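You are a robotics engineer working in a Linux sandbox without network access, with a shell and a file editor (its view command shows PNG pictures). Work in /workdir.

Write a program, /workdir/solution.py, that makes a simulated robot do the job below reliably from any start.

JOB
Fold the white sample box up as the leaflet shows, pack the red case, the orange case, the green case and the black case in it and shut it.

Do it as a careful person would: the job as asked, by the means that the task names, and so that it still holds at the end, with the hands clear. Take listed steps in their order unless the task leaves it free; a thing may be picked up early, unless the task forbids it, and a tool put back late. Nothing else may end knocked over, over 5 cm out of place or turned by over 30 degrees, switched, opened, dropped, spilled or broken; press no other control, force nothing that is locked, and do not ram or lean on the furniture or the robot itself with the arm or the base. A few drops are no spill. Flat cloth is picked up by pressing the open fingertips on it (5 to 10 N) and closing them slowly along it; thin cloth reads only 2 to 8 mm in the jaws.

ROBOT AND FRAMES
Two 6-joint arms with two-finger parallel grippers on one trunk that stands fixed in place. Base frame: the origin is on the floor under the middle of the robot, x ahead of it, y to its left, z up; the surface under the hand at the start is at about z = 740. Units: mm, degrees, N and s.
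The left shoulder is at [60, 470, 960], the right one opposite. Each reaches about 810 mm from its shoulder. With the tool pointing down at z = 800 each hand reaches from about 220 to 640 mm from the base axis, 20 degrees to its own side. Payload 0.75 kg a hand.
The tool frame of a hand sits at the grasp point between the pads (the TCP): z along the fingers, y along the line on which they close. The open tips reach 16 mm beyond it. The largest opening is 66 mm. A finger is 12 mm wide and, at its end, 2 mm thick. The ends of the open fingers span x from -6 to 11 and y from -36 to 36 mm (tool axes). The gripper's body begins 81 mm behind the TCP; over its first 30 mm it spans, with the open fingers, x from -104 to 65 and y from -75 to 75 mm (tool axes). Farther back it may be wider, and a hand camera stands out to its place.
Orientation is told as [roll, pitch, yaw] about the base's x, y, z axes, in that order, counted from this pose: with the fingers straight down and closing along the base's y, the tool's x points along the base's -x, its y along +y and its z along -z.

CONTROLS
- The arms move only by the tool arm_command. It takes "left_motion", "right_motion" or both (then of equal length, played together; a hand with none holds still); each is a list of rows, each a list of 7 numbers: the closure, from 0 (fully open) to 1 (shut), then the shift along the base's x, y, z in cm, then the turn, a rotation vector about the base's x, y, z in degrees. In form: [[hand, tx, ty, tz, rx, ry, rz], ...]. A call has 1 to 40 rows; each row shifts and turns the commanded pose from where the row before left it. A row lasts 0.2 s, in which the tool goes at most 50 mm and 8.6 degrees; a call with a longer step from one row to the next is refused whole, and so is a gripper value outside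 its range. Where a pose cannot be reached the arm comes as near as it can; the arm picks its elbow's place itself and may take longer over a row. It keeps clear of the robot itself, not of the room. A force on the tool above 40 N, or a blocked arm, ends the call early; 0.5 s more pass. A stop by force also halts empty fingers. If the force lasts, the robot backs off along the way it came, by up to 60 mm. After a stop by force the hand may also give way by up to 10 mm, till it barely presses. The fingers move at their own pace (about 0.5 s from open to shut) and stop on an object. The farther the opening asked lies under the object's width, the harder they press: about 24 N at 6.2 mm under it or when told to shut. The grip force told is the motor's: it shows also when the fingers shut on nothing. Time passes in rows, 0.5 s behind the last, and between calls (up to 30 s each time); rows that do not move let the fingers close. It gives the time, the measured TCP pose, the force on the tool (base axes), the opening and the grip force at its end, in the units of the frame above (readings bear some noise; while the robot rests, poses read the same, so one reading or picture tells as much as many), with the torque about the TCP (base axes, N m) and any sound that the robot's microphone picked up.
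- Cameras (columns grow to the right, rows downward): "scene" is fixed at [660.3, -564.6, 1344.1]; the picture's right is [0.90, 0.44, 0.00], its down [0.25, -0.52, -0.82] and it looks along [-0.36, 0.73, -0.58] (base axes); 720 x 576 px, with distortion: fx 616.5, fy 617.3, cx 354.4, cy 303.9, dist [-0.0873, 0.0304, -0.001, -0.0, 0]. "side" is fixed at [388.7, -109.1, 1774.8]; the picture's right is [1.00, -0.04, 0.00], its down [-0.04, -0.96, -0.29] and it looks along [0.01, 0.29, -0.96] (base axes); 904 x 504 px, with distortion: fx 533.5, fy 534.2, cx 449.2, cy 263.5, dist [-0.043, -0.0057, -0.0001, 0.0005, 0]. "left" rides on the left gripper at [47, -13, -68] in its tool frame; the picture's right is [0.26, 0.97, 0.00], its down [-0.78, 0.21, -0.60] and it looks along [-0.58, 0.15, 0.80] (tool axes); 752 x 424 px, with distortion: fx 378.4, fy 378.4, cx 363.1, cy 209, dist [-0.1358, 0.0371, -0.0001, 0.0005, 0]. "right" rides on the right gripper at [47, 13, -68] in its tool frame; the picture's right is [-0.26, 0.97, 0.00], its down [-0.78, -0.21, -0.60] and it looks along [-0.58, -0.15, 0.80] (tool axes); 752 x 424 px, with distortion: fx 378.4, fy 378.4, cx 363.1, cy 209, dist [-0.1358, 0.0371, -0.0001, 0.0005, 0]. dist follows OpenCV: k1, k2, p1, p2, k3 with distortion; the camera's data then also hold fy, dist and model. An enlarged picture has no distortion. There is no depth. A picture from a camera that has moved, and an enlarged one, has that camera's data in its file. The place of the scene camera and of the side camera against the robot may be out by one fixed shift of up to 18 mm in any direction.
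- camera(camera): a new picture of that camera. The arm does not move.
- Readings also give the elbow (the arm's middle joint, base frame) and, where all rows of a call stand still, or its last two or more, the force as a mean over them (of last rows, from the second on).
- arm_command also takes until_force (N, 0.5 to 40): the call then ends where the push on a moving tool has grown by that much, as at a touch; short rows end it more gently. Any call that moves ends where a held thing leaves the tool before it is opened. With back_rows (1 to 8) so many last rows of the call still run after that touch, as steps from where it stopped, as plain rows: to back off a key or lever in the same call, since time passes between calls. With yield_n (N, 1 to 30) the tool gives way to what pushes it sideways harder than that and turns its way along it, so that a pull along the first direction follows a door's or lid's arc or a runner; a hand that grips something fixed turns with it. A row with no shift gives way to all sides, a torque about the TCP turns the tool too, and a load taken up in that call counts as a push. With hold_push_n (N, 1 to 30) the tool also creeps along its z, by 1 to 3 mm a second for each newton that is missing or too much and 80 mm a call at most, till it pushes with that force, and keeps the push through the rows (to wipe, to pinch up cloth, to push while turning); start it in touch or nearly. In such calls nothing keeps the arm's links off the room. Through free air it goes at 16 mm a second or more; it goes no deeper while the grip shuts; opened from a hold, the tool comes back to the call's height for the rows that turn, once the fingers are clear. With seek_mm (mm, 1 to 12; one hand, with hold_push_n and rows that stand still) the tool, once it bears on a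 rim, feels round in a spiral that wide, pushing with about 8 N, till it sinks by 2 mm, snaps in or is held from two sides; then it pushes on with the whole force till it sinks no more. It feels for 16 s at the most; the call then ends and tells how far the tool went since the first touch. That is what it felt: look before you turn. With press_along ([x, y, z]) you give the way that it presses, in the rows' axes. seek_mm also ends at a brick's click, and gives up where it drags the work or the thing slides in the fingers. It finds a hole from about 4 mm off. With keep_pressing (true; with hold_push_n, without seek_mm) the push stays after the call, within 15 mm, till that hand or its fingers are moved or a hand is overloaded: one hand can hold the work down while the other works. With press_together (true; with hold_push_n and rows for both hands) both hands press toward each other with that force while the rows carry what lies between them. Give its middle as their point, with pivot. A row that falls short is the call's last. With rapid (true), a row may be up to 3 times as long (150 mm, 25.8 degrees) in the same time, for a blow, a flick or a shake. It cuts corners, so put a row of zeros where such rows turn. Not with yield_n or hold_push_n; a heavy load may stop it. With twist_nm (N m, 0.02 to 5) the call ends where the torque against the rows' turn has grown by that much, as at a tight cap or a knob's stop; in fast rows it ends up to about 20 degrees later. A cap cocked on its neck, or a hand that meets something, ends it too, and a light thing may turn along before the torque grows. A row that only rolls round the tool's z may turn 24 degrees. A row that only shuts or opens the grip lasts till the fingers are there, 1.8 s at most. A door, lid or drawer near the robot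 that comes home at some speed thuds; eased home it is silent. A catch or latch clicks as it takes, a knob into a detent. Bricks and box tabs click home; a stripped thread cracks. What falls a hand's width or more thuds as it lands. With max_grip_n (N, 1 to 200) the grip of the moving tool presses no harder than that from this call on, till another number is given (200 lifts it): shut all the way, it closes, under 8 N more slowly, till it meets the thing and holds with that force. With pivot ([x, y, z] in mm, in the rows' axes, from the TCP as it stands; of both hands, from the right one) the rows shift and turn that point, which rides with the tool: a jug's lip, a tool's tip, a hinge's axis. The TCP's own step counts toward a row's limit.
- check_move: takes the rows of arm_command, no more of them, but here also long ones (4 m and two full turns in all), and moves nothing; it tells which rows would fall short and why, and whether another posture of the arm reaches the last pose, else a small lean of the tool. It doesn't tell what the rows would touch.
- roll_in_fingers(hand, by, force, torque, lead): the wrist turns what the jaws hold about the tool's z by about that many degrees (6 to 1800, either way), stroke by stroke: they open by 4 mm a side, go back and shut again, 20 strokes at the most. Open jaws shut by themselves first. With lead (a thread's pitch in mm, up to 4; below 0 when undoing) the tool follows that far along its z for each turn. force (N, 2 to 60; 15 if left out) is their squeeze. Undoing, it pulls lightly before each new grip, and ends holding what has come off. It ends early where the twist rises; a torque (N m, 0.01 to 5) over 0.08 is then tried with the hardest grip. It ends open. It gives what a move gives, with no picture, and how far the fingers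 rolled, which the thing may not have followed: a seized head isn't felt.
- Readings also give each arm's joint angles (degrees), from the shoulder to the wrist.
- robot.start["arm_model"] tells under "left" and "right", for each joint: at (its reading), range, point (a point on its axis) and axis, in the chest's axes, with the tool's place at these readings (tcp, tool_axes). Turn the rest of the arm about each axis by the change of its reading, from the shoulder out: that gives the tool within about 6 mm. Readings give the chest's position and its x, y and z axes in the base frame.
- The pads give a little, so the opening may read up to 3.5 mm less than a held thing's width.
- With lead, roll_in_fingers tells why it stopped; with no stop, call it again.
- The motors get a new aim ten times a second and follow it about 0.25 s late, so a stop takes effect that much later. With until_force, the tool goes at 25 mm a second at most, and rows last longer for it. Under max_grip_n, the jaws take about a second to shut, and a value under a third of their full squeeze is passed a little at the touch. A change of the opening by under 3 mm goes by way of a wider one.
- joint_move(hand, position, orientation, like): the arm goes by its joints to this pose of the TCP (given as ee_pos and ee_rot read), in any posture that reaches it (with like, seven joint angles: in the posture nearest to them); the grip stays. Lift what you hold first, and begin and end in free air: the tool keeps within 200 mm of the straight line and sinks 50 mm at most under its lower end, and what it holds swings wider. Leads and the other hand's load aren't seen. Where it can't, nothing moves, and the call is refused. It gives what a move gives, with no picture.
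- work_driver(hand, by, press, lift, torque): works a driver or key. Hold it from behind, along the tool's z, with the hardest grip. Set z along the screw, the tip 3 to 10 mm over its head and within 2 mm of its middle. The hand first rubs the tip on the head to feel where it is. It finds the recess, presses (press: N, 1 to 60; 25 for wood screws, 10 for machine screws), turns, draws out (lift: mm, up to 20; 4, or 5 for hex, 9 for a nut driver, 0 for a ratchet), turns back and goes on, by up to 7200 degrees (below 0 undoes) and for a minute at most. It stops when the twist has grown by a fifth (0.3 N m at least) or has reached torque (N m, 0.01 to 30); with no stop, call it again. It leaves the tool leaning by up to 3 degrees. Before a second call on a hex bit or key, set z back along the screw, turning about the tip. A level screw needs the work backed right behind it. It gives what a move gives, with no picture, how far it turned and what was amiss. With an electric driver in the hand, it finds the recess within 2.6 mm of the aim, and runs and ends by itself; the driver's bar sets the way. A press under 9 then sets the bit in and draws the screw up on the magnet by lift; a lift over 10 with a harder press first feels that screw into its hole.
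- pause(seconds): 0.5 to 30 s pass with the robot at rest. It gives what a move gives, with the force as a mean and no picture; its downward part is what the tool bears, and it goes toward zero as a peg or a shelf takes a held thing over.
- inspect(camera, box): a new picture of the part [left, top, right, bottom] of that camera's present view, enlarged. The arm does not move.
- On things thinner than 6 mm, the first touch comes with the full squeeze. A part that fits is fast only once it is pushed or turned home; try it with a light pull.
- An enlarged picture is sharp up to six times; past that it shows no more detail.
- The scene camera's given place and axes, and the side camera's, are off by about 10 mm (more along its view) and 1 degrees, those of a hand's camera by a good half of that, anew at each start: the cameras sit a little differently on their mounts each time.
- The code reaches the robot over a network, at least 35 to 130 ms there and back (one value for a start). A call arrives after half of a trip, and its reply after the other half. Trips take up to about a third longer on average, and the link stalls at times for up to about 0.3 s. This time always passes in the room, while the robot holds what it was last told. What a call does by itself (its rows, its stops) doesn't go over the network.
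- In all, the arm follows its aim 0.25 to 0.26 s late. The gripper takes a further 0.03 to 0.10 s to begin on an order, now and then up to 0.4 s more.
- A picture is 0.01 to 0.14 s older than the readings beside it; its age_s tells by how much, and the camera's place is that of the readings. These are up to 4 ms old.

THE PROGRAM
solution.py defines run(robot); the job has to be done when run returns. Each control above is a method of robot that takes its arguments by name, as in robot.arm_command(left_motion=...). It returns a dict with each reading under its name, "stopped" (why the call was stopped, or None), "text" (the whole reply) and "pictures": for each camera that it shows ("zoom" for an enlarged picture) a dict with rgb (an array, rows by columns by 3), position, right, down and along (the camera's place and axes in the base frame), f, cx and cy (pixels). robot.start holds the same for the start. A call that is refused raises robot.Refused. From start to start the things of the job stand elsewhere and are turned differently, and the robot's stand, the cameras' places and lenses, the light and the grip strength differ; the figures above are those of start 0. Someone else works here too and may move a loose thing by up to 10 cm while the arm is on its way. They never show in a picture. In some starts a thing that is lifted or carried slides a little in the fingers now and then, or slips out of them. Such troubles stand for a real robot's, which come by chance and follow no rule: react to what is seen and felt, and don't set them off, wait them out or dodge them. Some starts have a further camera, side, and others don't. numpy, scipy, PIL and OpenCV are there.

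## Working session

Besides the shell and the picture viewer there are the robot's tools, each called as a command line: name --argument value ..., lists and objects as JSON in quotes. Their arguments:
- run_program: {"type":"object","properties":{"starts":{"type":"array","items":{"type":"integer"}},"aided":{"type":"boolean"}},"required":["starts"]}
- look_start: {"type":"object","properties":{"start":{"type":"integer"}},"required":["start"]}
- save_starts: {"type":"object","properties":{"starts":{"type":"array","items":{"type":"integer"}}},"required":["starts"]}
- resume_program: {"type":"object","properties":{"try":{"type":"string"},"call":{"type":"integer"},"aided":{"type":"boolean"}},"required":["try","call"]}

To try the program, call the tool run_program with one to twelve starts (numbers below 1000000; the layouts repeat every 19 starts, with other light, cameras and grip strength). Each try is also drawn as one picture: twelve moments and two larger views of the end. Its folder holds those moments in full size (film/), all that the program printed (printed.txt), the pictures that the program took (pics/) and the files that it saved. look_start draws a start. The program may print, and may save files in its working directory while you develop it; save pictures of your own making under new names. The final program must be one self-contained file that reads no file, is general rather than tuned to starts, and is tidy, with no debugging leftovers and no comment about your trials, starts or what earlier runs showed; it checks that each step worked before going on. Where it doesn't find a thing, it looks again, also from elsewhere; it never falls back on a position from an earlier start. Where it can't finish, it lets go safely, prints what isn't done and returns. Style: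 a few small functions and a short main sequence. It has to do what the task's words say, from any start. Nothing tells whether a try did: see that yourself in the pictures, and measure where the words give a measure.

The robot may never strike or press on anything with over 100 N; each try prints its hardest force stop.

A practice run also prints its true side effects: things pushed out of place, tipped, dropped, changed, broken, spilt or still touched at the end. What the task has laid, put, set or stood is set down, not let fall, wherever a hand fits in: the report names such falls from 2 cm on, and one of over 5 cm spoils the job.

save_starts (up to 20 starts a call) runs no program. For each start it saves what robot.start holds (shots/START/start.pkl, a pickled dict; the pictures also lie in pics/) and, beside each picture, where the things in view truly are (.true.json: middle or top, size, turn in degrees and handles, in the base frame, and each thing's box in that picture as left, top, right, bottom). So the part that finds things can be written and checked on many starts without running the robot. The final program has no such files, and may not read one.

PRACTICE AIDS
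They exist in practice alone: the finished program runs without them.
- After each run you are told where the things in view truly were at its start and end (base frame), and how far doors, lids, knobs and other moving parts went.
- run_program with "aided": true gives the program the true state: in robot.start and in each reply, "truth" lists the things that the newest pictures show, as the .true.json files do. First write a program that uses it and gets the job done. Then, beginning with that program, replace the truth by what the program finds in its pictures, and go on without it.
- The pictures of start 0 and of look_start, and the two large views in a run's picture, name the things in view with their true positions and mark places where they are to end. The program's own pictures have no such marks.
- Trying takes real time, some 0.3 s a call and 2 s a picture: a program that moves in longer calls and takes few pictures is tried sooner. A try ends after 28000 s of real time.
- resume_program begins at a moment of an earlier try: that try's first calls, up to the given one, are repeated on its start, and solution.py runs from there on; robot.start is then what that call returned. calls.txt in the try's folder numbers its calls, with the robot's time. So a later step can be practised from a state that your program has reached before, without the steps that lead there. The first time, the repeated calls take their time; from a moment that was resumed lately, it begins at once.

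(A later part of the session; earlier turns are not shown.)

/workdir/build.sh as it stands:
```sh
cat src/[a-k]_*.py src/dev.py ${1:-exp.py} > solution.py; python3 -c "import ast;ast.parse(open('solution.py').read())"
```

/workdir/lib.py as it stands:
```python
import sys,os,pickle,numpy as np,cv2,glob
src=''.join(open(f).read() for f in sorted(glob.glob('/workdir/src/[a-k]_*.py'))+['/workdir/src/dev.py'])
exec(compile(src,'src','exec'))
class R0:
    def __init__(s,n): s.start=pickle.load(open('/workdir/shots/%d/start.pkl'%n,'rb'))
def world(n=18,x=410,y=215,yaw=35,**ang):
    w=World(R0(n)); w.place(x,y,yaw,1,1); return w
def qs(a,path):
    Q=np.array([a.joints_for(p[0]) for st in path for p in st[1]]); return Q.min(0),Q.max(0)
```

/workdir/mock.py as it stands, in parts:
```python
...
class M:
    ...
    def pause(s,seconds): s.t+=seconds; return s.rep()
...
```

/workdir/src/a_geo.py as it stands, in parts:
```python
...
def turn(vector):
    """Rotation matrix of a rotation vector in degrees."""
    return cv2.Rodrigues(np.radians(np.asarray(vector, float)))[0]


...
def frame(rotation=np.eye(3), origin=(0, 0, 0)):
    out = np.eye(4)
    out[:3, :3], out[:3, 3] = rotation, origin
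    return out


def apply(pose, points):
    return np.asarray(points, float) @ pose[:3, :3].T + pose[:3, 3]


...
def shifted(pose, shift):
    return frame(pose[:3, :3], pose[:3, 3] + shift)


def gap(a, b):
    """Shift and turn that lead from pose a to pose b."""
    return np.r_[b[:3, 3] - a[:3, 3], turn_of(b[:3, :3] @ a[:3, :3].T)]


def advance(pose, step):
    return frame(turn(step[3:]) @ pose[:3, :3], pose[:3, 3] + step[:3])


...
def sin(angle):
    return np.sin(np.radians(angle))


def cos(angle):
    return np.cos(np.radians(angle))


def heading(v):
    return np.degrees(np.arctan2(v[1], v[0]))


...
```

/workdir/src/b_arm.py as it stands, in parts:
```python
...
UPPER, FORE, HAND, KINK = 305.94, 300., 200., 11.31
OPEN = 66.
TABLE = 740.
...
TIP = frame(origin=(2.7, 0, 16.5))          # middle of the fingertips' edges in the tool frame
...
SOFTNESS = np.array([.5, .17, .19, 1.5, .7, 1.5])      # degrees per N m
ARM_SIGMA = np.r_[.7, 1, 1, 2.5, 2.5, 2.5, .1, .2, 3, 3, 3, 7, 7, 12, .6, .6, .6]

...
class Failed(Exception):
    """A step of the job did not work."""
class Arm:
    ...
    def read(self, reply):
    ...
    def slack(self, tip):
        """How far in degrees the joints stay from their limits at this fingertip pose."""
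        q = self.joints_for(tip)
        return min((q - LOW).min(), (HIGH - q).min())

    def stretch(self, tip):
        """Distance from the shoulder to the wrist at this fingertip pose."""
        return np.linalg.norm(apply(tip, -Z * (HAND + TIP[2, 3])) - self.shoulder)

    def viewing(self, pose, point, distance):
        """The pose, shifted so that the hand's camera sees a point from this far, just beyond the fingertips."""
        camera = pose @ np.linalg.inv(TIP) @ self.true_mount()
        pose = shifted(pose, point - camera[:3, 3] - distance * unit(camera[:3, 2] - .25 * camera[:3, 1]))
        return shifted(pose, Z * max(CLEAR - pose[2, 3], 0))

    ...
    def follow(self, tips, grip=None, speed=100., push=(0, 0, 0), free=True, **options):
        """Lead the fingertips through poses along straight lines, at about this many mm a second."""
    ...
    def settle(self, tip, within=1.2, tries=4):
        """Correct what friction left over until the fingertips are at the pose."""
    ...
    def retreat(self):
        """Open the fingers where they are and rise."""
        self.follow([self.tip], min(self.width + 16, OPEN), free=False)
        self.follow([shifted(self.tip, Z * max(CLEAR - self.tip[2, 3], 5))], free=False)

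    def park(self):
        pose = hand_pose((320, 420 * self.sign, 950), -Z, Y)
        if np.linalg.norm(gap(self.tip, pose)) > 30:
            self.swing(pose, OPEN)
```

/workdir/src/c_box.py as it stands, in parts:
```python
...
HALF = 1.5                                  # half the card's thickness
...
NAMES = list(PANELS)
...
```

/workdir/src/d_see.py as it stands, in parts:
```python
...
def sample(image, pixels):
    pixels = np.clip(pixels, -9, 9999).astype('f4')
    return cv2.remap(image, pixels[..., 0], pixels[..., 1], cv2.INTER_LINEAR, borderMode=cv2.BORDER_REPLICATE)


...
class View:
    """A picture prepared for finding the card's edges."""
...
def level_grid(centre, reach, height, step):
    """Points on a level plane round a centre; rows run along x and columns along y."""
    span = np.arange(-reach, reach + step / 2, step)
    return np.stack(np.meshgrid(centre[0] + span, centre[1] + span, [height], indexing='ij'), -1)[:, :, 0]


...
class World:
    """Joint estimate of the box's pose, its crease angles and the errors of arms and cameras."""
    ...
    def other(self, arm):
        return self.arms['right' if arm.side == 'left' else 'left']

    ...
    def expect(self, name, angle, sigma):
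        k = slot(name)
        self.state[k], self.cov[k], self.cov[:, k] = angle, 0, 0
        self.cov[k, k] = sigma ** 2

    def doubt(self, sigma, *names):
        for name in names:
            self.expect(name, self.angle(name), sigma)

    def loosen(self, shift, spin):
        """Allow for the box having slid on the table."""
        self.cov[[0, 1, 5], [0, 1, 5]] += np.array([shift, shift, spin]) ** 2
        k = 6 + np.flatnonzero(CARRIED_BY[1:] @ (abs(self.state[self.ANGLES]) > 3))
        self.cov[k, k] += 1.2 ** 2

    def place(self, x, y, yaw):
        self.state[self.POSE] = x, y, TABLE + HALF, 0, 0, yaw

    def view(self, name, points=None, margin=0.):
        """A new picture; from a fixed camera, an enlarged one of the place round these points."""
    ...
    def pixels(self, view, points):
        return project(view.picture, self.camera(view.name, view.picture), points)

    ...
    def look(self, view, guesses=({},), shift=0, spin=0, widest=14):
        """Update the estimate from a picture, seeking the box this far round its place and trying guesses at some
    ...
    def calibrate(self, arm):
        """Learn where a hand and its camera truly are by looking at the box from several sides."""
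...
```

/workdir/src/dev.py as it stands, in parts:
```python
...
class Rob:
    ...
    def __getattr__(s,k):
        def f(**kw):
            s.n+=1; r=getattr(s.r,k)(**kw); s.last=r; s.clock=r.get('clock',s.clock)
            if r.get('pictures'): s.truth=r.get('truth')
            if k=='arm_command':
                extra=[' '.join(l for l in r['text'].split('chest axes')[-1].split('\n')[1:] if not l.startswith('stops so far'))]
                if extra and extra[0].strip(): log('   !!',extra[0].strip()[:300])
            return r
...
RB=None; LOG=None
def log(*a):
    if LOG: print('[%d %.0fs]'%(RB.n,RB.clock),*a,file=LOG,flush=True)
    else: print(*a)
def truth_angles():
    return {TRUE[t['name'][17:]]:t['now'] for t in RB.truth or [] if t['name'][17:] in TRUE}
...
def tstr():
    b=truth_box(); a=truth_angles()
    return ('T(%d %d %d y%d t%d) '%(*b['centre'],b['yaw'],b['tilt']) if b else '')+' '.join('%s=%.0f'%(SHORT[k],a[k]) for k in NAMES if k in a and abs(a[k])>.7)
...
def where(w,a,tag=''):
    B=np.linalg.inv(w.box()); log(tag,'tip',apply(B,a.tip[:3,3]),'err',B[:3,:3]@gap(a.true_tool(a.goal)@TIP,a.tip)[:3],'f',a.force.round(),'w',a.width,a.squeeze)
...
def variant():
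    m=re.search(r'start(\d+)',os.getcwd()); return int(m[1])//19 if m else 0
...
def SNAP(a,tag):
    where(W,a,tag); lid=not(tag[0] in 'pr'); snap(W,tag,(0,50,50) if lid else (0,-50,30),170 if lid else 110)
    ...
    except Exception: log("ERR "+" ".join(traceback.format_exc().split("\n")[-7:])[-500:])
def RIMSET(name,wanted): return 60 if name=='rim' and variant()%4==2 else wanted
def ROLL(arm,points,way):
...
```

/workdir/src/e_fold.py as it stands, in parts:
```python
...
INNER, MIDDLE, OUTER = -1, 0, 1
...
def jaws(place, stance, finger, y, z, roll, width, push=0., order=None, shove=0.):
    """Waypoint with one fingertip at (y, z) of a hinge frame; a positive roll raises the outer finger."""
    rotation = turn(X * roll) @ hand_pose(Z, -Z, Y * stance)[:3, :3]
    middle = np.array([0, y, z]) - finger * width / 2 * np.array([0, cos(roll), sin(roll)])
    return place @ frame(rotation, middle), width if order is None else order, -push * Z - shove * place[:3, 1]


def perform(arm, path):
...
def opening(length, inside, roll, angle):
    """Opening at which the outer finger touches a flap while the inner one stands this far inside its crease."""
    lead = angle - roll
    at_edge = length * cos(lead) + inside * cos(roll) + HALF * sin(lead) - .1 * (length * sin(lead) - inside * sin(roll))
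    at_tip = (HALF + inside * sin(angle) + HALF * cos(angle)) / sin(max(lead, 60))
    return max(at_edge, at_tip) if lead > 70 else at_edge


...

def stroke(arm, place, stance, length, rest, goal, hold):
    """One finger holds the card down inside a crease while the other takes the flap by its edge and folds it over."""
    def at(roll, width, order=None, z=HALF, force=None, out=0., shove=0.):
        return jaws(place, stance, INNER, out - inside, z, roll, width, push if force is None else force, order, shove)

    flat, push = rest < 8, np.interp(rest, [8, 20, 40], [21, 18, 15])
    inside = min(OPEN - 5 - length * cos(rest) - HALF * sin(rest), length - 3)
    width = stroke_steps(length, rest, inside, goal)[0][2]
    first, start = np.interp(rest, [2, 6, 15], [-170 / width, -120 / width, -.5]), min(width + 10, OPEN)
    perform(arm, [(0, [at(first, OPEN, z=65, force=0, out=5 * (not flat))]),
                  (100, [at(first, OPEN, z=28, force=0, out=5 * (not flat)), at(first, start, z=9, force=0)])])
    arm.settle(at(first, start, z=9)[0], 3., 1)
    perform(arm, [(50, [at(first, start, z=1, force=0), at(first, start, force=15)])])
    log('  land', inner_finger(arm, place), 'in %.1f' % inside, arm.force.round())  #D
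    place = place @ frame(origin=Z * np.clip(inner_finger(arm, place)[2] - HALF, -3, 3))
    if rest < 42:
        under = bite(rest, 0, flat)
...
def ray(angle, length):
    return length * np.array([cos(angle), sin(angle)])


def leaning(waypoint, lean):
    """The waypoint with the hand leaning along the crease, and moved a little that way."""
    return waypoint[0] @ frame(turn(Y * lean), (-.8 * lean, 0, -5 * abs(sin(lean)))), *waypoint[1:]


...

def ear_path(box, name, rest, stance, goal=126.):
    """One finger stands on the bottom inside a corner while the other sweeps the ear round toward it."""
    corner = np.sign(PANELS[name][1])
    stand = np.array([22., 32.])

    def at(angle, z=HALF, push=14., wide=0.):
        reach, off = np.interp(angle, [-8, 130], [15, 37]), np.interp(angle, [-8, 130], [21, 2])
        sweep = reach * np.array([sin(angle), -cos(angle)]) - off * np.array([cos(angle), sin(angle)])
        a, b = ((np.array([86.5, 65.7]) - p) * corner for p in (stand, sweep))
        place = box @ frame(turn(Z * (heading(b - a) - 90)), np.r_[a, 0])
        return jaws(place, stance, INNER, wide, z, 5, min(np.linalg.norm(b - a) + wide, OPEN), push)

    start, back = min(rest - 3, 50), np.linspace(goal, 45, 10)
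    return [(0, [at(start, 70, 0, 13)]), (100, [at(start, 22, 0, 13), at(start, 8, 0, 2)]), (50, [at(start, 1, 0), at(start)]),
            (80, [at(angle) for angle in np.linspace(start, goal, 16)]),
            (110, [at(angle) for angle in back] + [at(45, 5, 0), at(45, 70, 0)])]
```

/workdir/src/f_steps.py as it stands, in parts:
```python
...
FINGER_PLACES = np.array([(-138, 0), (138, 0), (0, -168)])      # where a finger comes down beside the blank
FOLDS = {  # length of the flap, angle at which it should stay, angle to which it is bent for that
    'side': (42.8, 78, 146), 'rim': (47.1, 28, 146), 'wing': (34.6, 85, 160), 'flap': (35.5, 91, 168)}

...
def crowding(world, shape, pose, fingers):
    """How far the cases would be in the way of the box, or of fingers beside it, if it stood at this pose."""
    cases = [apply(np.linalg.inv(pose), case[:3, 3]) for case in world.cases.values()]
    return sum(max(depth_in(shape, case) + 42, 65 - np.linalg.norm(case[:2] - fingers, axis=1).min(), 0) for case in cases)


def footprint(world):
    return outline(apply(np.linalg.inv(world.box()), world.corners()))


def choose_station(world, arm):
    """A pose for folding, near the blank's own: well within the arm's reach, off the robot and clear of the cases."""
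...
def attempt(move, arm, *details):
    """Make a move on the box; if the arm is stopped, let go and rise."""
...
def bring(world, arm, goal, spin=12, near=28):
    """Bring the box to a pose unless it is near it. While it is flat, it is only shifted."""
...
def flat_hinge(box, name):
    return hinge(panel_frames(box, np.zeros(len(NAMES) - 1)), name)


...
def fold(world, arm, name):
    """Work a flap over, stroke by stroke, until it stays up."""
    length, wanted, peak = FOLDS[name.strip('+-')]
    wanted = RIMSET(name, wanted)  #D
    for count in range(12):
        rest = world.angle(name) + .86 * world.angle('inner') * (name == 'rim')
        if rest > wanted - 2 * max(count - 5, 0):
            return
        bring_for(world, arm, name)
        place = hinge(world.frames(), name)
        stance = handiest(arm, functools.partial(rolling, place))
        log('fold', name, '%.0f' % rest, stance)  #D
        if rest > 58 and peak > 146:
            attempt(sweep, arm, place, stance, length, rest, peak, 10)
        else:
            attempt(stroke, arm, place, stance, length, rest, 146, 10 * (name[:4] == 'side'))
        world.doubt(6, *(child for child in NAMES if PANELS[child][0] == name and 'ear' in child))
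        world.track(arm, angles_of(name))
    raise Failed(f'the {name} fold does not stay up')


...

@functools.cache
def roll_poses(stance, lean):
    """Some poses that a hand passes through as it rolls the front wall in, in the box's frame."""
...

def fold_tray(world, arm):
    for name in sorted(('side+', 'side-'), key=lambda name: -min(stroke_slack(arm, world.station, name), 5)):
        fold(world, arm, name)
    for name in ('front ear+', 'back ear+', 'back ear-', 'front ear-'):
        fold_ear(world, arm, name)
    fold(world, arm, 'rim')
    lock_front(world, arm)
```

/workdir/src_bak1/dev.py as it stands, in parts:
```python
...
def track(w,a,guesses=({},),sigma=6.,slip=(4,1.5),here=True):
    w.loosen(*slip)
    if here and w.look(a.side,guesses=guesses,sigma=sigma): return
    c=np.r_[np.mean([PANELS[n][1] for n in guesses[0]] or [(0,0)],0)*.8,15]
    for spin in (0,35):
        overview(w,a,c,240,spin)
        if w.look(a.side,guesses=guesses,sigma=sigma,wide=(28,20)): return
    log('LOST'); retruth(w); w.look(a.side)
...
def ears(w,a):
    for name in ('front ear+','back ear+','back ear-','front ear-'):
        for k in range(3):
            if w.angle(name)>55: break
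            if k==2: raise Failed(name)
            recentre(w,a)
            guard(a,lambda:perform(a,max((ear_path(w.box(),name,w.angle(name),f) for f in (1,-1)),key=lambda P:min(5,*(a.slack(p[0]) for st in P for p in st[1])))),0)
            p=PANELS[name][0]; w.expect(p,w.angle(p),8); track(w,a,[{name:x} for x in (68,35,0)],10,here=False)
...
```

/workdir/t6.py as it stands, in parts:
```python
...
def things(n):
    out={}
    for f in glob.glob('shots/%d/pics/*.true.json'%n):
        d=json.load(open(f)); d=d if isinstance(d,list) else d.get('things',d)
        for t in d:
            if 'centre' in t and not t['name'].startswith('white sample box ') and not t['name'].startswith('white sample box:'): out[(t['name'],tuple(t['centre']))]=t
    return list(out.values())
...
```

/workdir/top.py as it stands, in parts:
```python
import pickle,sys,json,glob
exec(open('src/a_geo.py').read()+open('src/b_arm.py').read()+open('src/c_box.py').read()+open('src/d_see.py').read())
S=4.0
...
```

```bash
cd /workdir; cp -r src src_bak4; python3 - <<'E'
import re
def sub(f,a,b):
    s=open(f).read(); assert a in s,(f,a); open(f,'w').write(s.replace(a,b,1))
def cut(f,a,b,new):
    s=open(f).read(); i=s.index(a); j=s.index(b,i) if b else len(s); open(f,'w').write(s[:i]+new+s[j:])
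sub('src/b_arm.py',"ARM_SIGMA =","""BEAM = np.array([(-200, -600, 870), (200, 600, 912)])  # corners of the trunk's cross-beam
HULL = np.array([point for block in (                   # points on fingers, rail, motor, camera and wrist
    [(-14, 12), (-25, 25), (-60, -40)], [(-25, 20), (-75, 75), (-127, -85)], [(-107, -25), (-32, 32), (-160, -97)],
    [(25, 68), (-35, 35), (-115, -72)], [(-35, 35), (-35, 35), (-240, -127)])
    for point in itertools.product(*(np.linspace(*span, 4) for span in block))])
ARM_SIGMA =""")
cut('src/b_arm.py',"    def stretch(","    def viewing",'''    def ease(self, tips):
        """How well these fingertip poses keep off the joints' limits, full stretch, the trunk and the table.
        Below zero they do not."""
        def margins(tip):
            hull, wrist = apply(tip, HULL), apply(tip, -Z * (HAND + TIP[2, 3]))
            return self.slack(tip), (598 - np.linalg.norm(wrist - self.shoulder)) / 4, \\
                np.linalg.norm(hull - np.clip(hull, *BEAM), axis=1).min() / 3 - 5, (hull[:, 2].min() - TABLE - 8) / 2

        return np.min([margins(tip) for tip in tips])

''')
cut('src/e_fold.py',"def leaning(","def ear_path",'''def lift_path(place, stance, bearing, front, rim):
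    """Shut fingers slide under the raised edge of the inner wall and push the front wall up against the ears."""
    def at(y, z, push=0., shove=0.):
        pose, *_ = jaws(place @ frame(turn(-Z * bearing), (15, y, z)), stance, MIDDLE, 0, 0, -36, 0)
        return pose, 0., -push * Z - shove * place[:3, 1]

    edge = (ray(front, 43) + ray(front + rim, 47))[0]
    start = max(edge, 43 * cos(front)) + 24
    under = [at(start, 1, 7), at(edge - 12, 1, 7), at(56, 9), at(42, 15)] if front < 15 else []
    return [at(start, 75), at(start, 11)] + under + [at(*ray(angle, 32), shove=4) for angle in range(30, 111, 10) if angle > front - 15]


def roll_path(place, stance, lean, spare=0.):
    """The inner finger leads the inner wall over the ears and turns it down, while the outer finger comes down behind
    the front wall and backs it. The hand leans along the wall."""
    def at(y, z, roll, width, order=None, push=0.):
        pose, *rest = jaws(place @ frame(origin=X * 35), stance, INNER, y, z, roll, width, push, order)
        return pose @ frame(turn(Y * lean * stance), -Z * 5 * sin(lean)), *rest

    return [at(66, 95, -30, 3), at(58, 52, -30, 3), at(35, 56, -30, 3), at(5, 60, -30, 3), at(-14, 60, -30, 12),
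            at(-20, 58, -25, 42 + spare), at(-22, 53, -28, 40 + spare), at(-30, 51, -30, 34 + spare), at(-31, 40, -20, 32 + spare),
            at(-27, 28, -10, 28 + spare), at(-19, 20, 0, 21 + spare / 2), at(-8, 15, 0, 10, 0), at(-8, 11, 0, 10, 0, 13)]


def pin_path(place, stance, bearing, lean):
    """Shut fingers come down on the bottom and hold it, leaning back over the lid."""
    spot = place @ frame(turn(Z * bearing), (5, -106, 0))
    return [jaws(spot, stance, MIDDLE, 0, z, lean, 10, push) for z, push in ((75, 0), (11, 0), (2, 0), (3, 17))]


def hold_path(place, stance, lean, front, slope):
    """One finger stands on the bottom, and the other presses the front wall against the ears."""
    def at(roll, width, z=HALF, push=16., order=None):
        pose, *rest = jaws(place @ frame(origin=X * -38), stance, INNER, -inside, z, roll, width, push, order)
        return pose @ frame(turn(-Y * lean * stance), -Z * 5 * sin(lean)), *rest

    inside = min(OPEN - 9 - 44 * cos(front) - max(47 * cos(slope), 0), 35)
    steps = [(roll, opening(45, inside, roll, angle)) for angle, roll in np.linspace((front, 0), (92, 36), 7)]
    return [at(0, OPEN, 100, 0), at(0, OPEN, 10, 0), at(1, OPEN, 1, 0), at(1, OPEN)] + \\
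        [at(roll, min(width, OPEN), order=min(width - 3, OPEN)) for roll, width in steps]


''')
cut('src/f_steps.py',"@functools.cache\ndef roll_poses","def fold_tray",'''FRONT_MOVES = {  # path, hand, and the ways to make it, the best first
    'roll': (roll_path, 'right', [(lean,) for lean in range(15, 41, 5)]),
    'lift': (lift_path, 'right', [(bearing, 0, 15) for bearing in (20, 35, 50)]),
    'pin': (pin_path, 'left', [(0, 30), (20, 30), (0, 20), (20, 20)]),
    'hold': (hold_path, 'left', [(lean, 55, 110) for lean in (10, 0)])}


def front_way(world, box, move):
    """How easy the best way of making a move on the front wall is, its stance and its details."""
    path, side, ways = FRONT_MOVES[move]
    arm, rated = world.arms[side], []
    for (rank, way), stance in itertools.product(enumerate(ways), (1, -1)):
        poses = [point[0] for point in path(flat_hinge(box, 'front'), stance, *way)]
        inward = poses[-1][:3, 0] @ box[:3, 0] * arm.sign < 0
        rated.append((min(arm.ease(poses[1:3] + poses[-1:2:-4]), 4) - .1 * rank - 1.5 * (not inward), stance, *way))
    return max(rated)


def front_station(world):
    """A pose near the box's own, clear of the cases, at which one hand reaches the front wall and the other the bottom."""
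    def cost(pose):
        move = gap(box, pose)
        return .15 * np.linalg.norm(move[:2]) + .2 * abs(move[5]) + .15 * pose[1, 3] + \\
            sum(crowding(world, shape, advance(box, move * share), FINGER_PLACES[2:]) for share in (.35, .7, 1))

    box, shape = world.box(), footprint(world)
    poses = [frame(turn(Z * yaw), spot) for yaw in (15, 25, 35, 45) for spot in level_grid((400, 140, 0), 100, box[2, 3], 20).reshape(-1, 3)
             if spot[0] > 330 and np.linalg.norm(spot - world.arms['right'].shoulder) < 790]
    for pose in sorted(poses, key=cost):
        if all(front_way(world, pose, move)[0] > 2 for move in FRONT_MOVES):
            return pose
    raise Failed('there is no place where both hands reach the box')


def front_path(world, move, way, *more):
    return FRONT_MOVES[move][0](flat_hinge(world.box(), 'front'), *way[1:3], *(more or way[3:]))


def pin(arm, world):
    """Hold the box's bottom down."""
    path = front_path(world, 'pin', front_way(world, world.box(), 'pin'))
    perform(arm, [(0, path[:1]), (100, path[1:2]), (50, path[2:])])
    where(world, arm, 'pin')  #D
    return True


def look_at_front(world, arm):
    """Find the angles of the front wall from where a hand stands."""
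    world.loosen(3, 1.5)
    world.doubt(5, 'side+', 'side-', 'front ear+', 'front ear-')
    world.look(world.view(arm.side), SPRUNG, widest=20)
    CHEAT(world)  #D


def lift(arm, world):
    way, angles = front_way(world, world.box(), 'lift'), (world.angle('front'), world.angle('rim') + world.angle('inner'))
    log('lift', way, angles)  #D
    perform(arm, [(0, front_path(world, 'lift', way, *angles)[:1])])
    world.loosen(3, 1.5)
    world.look(world.view(arm.side), widest=20)
    path = front_path(world, 'lift', way, *angles)
    perform(arm, [(100, path[1:2])])
    arm.settle(path[1][0], 2, 2)
    PLAY(arm, 45, path[2:], 'pl', (2, 4, 8))  #D
    arm.robot.pause(seconds=8)
    perform(arm, [(100, [(shifted(path[1][0], Z * 25), 0, 0 * Z), path[0]])])
    SNAP(arm, 'pl end')  #D
    world.expect('front', 52, 8)
    return True


def roll(arm, world, spare=0., upto=None):
    way = front_way(world, world.box(), 'roll')
    log('roll', way, spare, upto)  #D
    perform(arm, [(0, front_path(world, 'roll', way)[:1])])
    look_at_front(world, arm)
    path = front_path(world, 'roll', way, spare)[:upto]
    perform(arm, [(100, path[1:2])])
    arm.settle(path[1][0], 2, 1)
    PLAY(arm, 35, path[2:], 'pr', (3, 5, 6, 7, 8, 9, 10))  #D
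    arm.robot.pause(seconds=3)
    arm.follow([arm.tip], max(34, arm.grip), free=False)
    arm.retreat()
    return True


def hold_front(arm, world):
    """Hold the box down with the front wall upright."""
    way = front_way(world, world.box(), 'hold')
    path = front_path(world, 'hold', way, world.angle('front'), sum(map(world.angle, ('front', 'rim', 'inner'))))
    log('hold', way)  #D
    perform(arm, [(0, path[:1]), (80, path[1:2])])
    arm.settle(path[1][0], 2, 1)
    PLAY(arm, 45, path[2:], 'ph', (2,))  #D
    for name in ('front', 'front ear+', 'front ear-'):
        world.expect(name, 90, 5)
    return True


def calibrate_both(world):
    for arm in world.arms.values():
        if arm not in world.calibrated:
            world.other(arm).park()
            world.calibrate(arm)


SPRUNG = [{'front': front, 'rim': rim, 'inner': inner}
          for rim, inner in ((15, 0), (38, 0), (62, 0), (70, 40)) for front in range(0, 96, 3)] + [{'front': 90, 'rim': 90, 'inner': 90}]


def locked(world):
    return world.angle('front') > 82 and world.angle('rim') + world.angle('inner') > 160


def lock_front(world):
    """Raise the front wall and roll the inner wall down over the ears until its tabs hold."""
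    left, right = world.arms.values()
    world.station = front_station(world)
    log('station', world.station[:2, 3], heading(world.station[:, 0]))  #D
    for count in range(4):
        bring(world, left, world.station, 7, 14)
        calibrate_both(world)
        right.park()
        held = MODE(count) and world.angle('front') > 42 and world.angle('rim') > 35  #D
        if attempt(hold_front if held else pin, left, world):
            if held or world.angle('front') > 42 or attempt(lift, right, world):
                attempt(roll, right, world, 6 * held, UPTO(count))
            left.follow([left.tip], left.width + 10, free=False)
            left.retreat()
        right.park()
        for name, angle in (('side+', 84), ('side-', 84), ('front ear+', 80), ('front ear-', 80)):
            world.expect(name, angle, 7)
        world.track(left, SPRUNG)
        SNAP(left, 'pz')  #D
        if locked(world):
            log('LOCKED')  #D
            return
    raise Failed('the front wall does not lock')


''')
sub('src/f_steps.py',"    lock_front(world, arm)\n","    lock_front(world)\n")
sub('src/f_steps.py',"'rim': (47.1, 28, 146)","'rim': (47.1, 12, 146)")
sub('src/f_steps.py',"    wanted = RIMSET(name, wanted)  #D\n","")
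sub('src/f_steps.py',"if rest > wanted - 2 * max(count - 5, 0):","if rest > wanted * (1 - .03 * max(count - 5, 0)):")
sub('src/f_steps.py',"rest, 146, 10 * (name[:4] == 'side'))","rest, 146, 10 * (name[:4] == 'side'), (0, -1.5, -3, 0, -4.5, 1.5)[count % 6])")
sub('src/e_fold.py',"def stroke(arm, place, stance, length, rest, goal, hold):","def stroke(arm, place, stance, length, rest, goal, hold, bias):")
sub('src/e_fold.py',"""    first, start = np.interp(rest, [2, 6, 15], [-170 / width, -120 / width, -.5]), min(width + 10, OPEN)""","""    first, start = np.interp(rest, [2, 6, 15], [bias - 170 / width, -120 / width, -.5]), min(width + 10, OPEN)""")
cut('src/dev.py',"def RIMSET",None,'''def PLAY(arm,speed,points,tag,cuts):
    i=0
    for j in [c for c in cuts if c<len(points)]+[len(points)]:
        perform(arm,[(speed,points[i:j])]); i=j; SNAP(arm,'%s%d'%(tag,j))
def MODE(count): return count in ((2,3),(1,2))[variant()%2]
def UPTO(count): return 9 if variant()%2==1 and count==0 else None
def CHEAT(w):
    if not RB.start.get('truth'): return
    t=truth_angles(); bad=[k for k in t if abs(t[k]-w.angle(k))>12]
    for k in bad: w.expect(k,t[k],3)
    if bad: log('CHEAT',bad,tstr())
''')
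E
cat > t7.py <<'E'
from t6 import *
import time
for n in range(19):
    w=World(R0(n)); th=things(n); b=[t for t in th if t['name']=='white sample box'][0]; w.place(*b['centre'][:2],b['yaw'])
    w.cases={i:frame(turn(Z*t['yaw']),np.r_[t['centre'][:2],TABLE]) for i,t in enumerate(th) if t['name']=='case'}
    L,R=w.arms.values(); s1=choose_station(w,L); w.place(*s1[:2,3],b['yaw'])
    for k in NAMES[1:]: w.expect(k,80 if 'side' in k else 66 if 'ear' in k else 15*(k=='rim'),1)
    t=time.time(); s2=front_station(w); t=time.time()-t; cr=crowding(w,footprint(w),s2,FINGER_PLACES[2:]); w.place(*s2[:2,3],heading(s2[:,0]))
    W_={m:front_way(w,s2,m) for m in FRONT_MOVES}; P={m:[p[0] for p in front_path(w,m,W_[m])] for m in W_}
    def clr(a,b): return min(np.linalg.norm(apply(P[a][-1],HULL)[:,None]-apply(p,HULL),axis=2).min() for p in P[b])
    print(n,s1[:2,3],b['yaw'],'->',s2[:2,3],'%.0f'%heading(s2[:,0]),'crowd %.0f'%cr,' '.join('%s%s'%(m,np.array(v[:4 if m=='pin' else 3]).round(1)) for m,v in W_.items()),'clear %.0f %.0f %.0f'%(clr('pin','lift'),clr('pin','roll'),clr('hold','roll')),'%.1fs'%t)
E
python3 t7.py
```

```text
0 [380. 260.] 34.0 -> [400. 180.] 35 crowd 8 roll[ 2.1 -1.  35. ] lift[ 3.8  1.  50. ] pin[ 3.8 -1.   0.  20. ] hold[ 4. -1. 10.] clear 38 19 23 1.8s
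1 [380. 210.] -12.0 -> [380.  80.] 15 crowd 0 roll[ 2.5 -1.  15. ] lift[ 2.5 -1.  20. ] pin[ 4. -1.  0. 30.] hold[ 2.8 -1.   0. ] clear 63 9 4 1.1s
2 [380. 200.] 58.0 -> [380. 160.] 45 crowd 0 roll[ 2.3 -1.  25. ] lift[ 3.8  1.  50. ] pin[ 3.7 -1.  20.  20. ] hold[ 4. -1. 10.] clear 35 6 15 0.7s
3 [380. 200.] 60.0 -> [360. 180.] 35 crowd 0 roll[ 2.3 -1.  25. ] lift[ 3.8  1.  50. ] pin[ 2.7 -1.   0.  30. ] hold[ 4. -1. 10.] clear 55 24 15 1.5s
4 [380. 200.] 35.0 -> [380. 120.] 35 crowd 0 roll[ 2.5 -1.  15. ] lift[ 2.5 -1.  20. ] pin[ 3.8 -1.   0.  20. ] hold[ 4. -1. 10.] clear 47 10 5 0.6s
5 [380. 270.] 58.0 -> [360. 180.] 45 crowd 76 roll[ 2.3 -1.  25. ] lift[ 3.8  1.  50. ] pin[ 3. -1. 20. 20.] hold[ 4. -1. 10.] clear 35 6 15 2.4s
6 [390. 220.] -5.0 -> [380.  80.] 15 crowd 0 roll[ 2.5 -1.  15. ] lift[ 2.5 -1.  20. ] pin[ 4. -1.  0. 30.] hold[ 2.8 -1.   0. ] clear 63 9 4 1.9s
7 [380. 200.] 61.0 -> [380. 120.] 45 crowd 0 roll[ 3.6  1.  35. ] lift[ 2.3 -1.  50. ] pin[ 3.8 -1.   0.  20. ] hold[ 4. -1. 10.] clear 41 20 7 0.6s
8 [380. 240.] 84.0 -> [360. 180.] 45 crowd 45 roll[ 2.3 -1.  25. ] lift[ 3.8  1.  50. ] pin[ 3. -1. 20. 20.] hold[ 4. -1. 10.] clear 35 6 15 3.4s
9 [380. 240.] 37.0 -> [360. 180.] 45 crowd 62 roll[ 2.3 -1.  25. ] lift[ 3.8  1.  50. ] pin[ 3. -1. 20. 20.] hold[ 4. -1. 10.] clear 35 6 15 2.8s
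10 [380. 210.] 41.0 -> [380. 160.] 45 crowd 0 roll[ 2.3 -1.  25. ] lift[ 3.8  1.  50. ] pin[ 3.7 -1.  20.  20. ] hold[ 4. -1. 10.] clear 35 6 15 0.5s
11 [380. 200.] 26.0 -> [380. 180.] 25 crowd 0 roll[ 2.2 -1.  30. ] lift[ 3.9  1.  35. ] pin[ 4. -1.  0. 30.] hold[ 4. -1. 10.] clear 57 31 17 0.5s
12 [380. 250.] 84.0 -> [360. 180.] 45 crowd 81 roll[ 2.3 -1.  25. ] lift[ 3.8  1.  50. ] pin[ 3. -1. 20. 20.] hold[ 4. -1. 10.] clear 35 6 15 3.0s
13 [390. 220.] -3.0 -> [380.  80.] 15 crowd 0 roll[ 2.5 -1.  15. ] lift[ 2.5 -1.  20. ] pin[ 4. -1.  0. 30.] hold[ 2.8 -1.   0. ] clear 63 9 4 1.5s
14 [380. 210.] -22.0 -> [380.  80.] 15 crowd 0 roll[ 2.5 -1.  15. ] lift[ 2.5 -1.  20. ] pin[ 4. -1.  0. 30.] hold[ 2.8 -1.   0. ] clear 63 9 4 1.0s
15 [380. 210.] 148.0 -> [380.  60.] 45 crowd 0 roll[ 3.8  1.  25. ] lift[ 2.4 -1.  35. ] pin[ 3.8 -1.   0.  20. ] hold[ 2.2 -1.  10. ] clear 44 20 5 0.8s
16 [410. 260.] 79.0 -> [440. 160.] 25 crowd 30 roll[ 2.1 -1.  35. ] lift[ 3.8  1.  50. ] pin[ 4. -1.  0. 30.] hold[ 3.9 -1.   0. ] clear 55 32 19 2.2s
17 [390. 220.] 171.0 -> [380.  60.] 45 crowd 0 roll[ 3.8  1.  25. ] lift[ 2.4 -1.  35. ] pin[ 3.8 -1.   0.  20. ] hold[ 2.2 -1.  10. ] clear 44 20 5 1.2s
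18 [390. 220.] 31.0 -> [380. 160.] 35 crowd 0 roll[ 2.3 -1.  25. ] lift[ 3.8  1.  50. ] pin[ 3.8 -1.   0.  20. ] hold[ 4. -1. 10.] clear 38 19 15 0.5s
```

```bash
cd /workdir; ls shots | sort -n | tr '\n' ' '; cat > t10.py <<'E'
from lib import *
ims=[]
for n in (0,5,8,9,12,16,2,15):
    w=World(R0(n))
    for cam in ('scene','side'):
        if cam not in w.misses: ims.append(ims[-1]*0); continue
        v=View(cam,w.robot.start['pictures'][cam]); g=level_grid((480,100),420,TABLE,2.4)[::-1,::-1]; px=w.pixels(v,g)
        im=(sample(v.picture['rgb'],px)*v.inside(px)[...,None])[...,::-1].copy()
        for x in range(200,801,200): cv2.line(im,(0,int((900-x)/2.4)),(12,int((900-x)/2.4)),(0,255,255))
        cv2.line(im,(int(520/2.4),340),(int(520/2.4),350),(0,255,255)); cv2.putText(im,str(n),(5,20),0,.7,(0,0,255),2); ims.append(im)
cv2.imwrite('v/m.png',np.vstack([np.hstack(ims[i:i+4]) for i in range(0,16,4)]))
E
python3 t10.py
```

```text
0 1 2 3 4 5 6 7 8 9 10 11 12 13 14 15 16 17 18 
```

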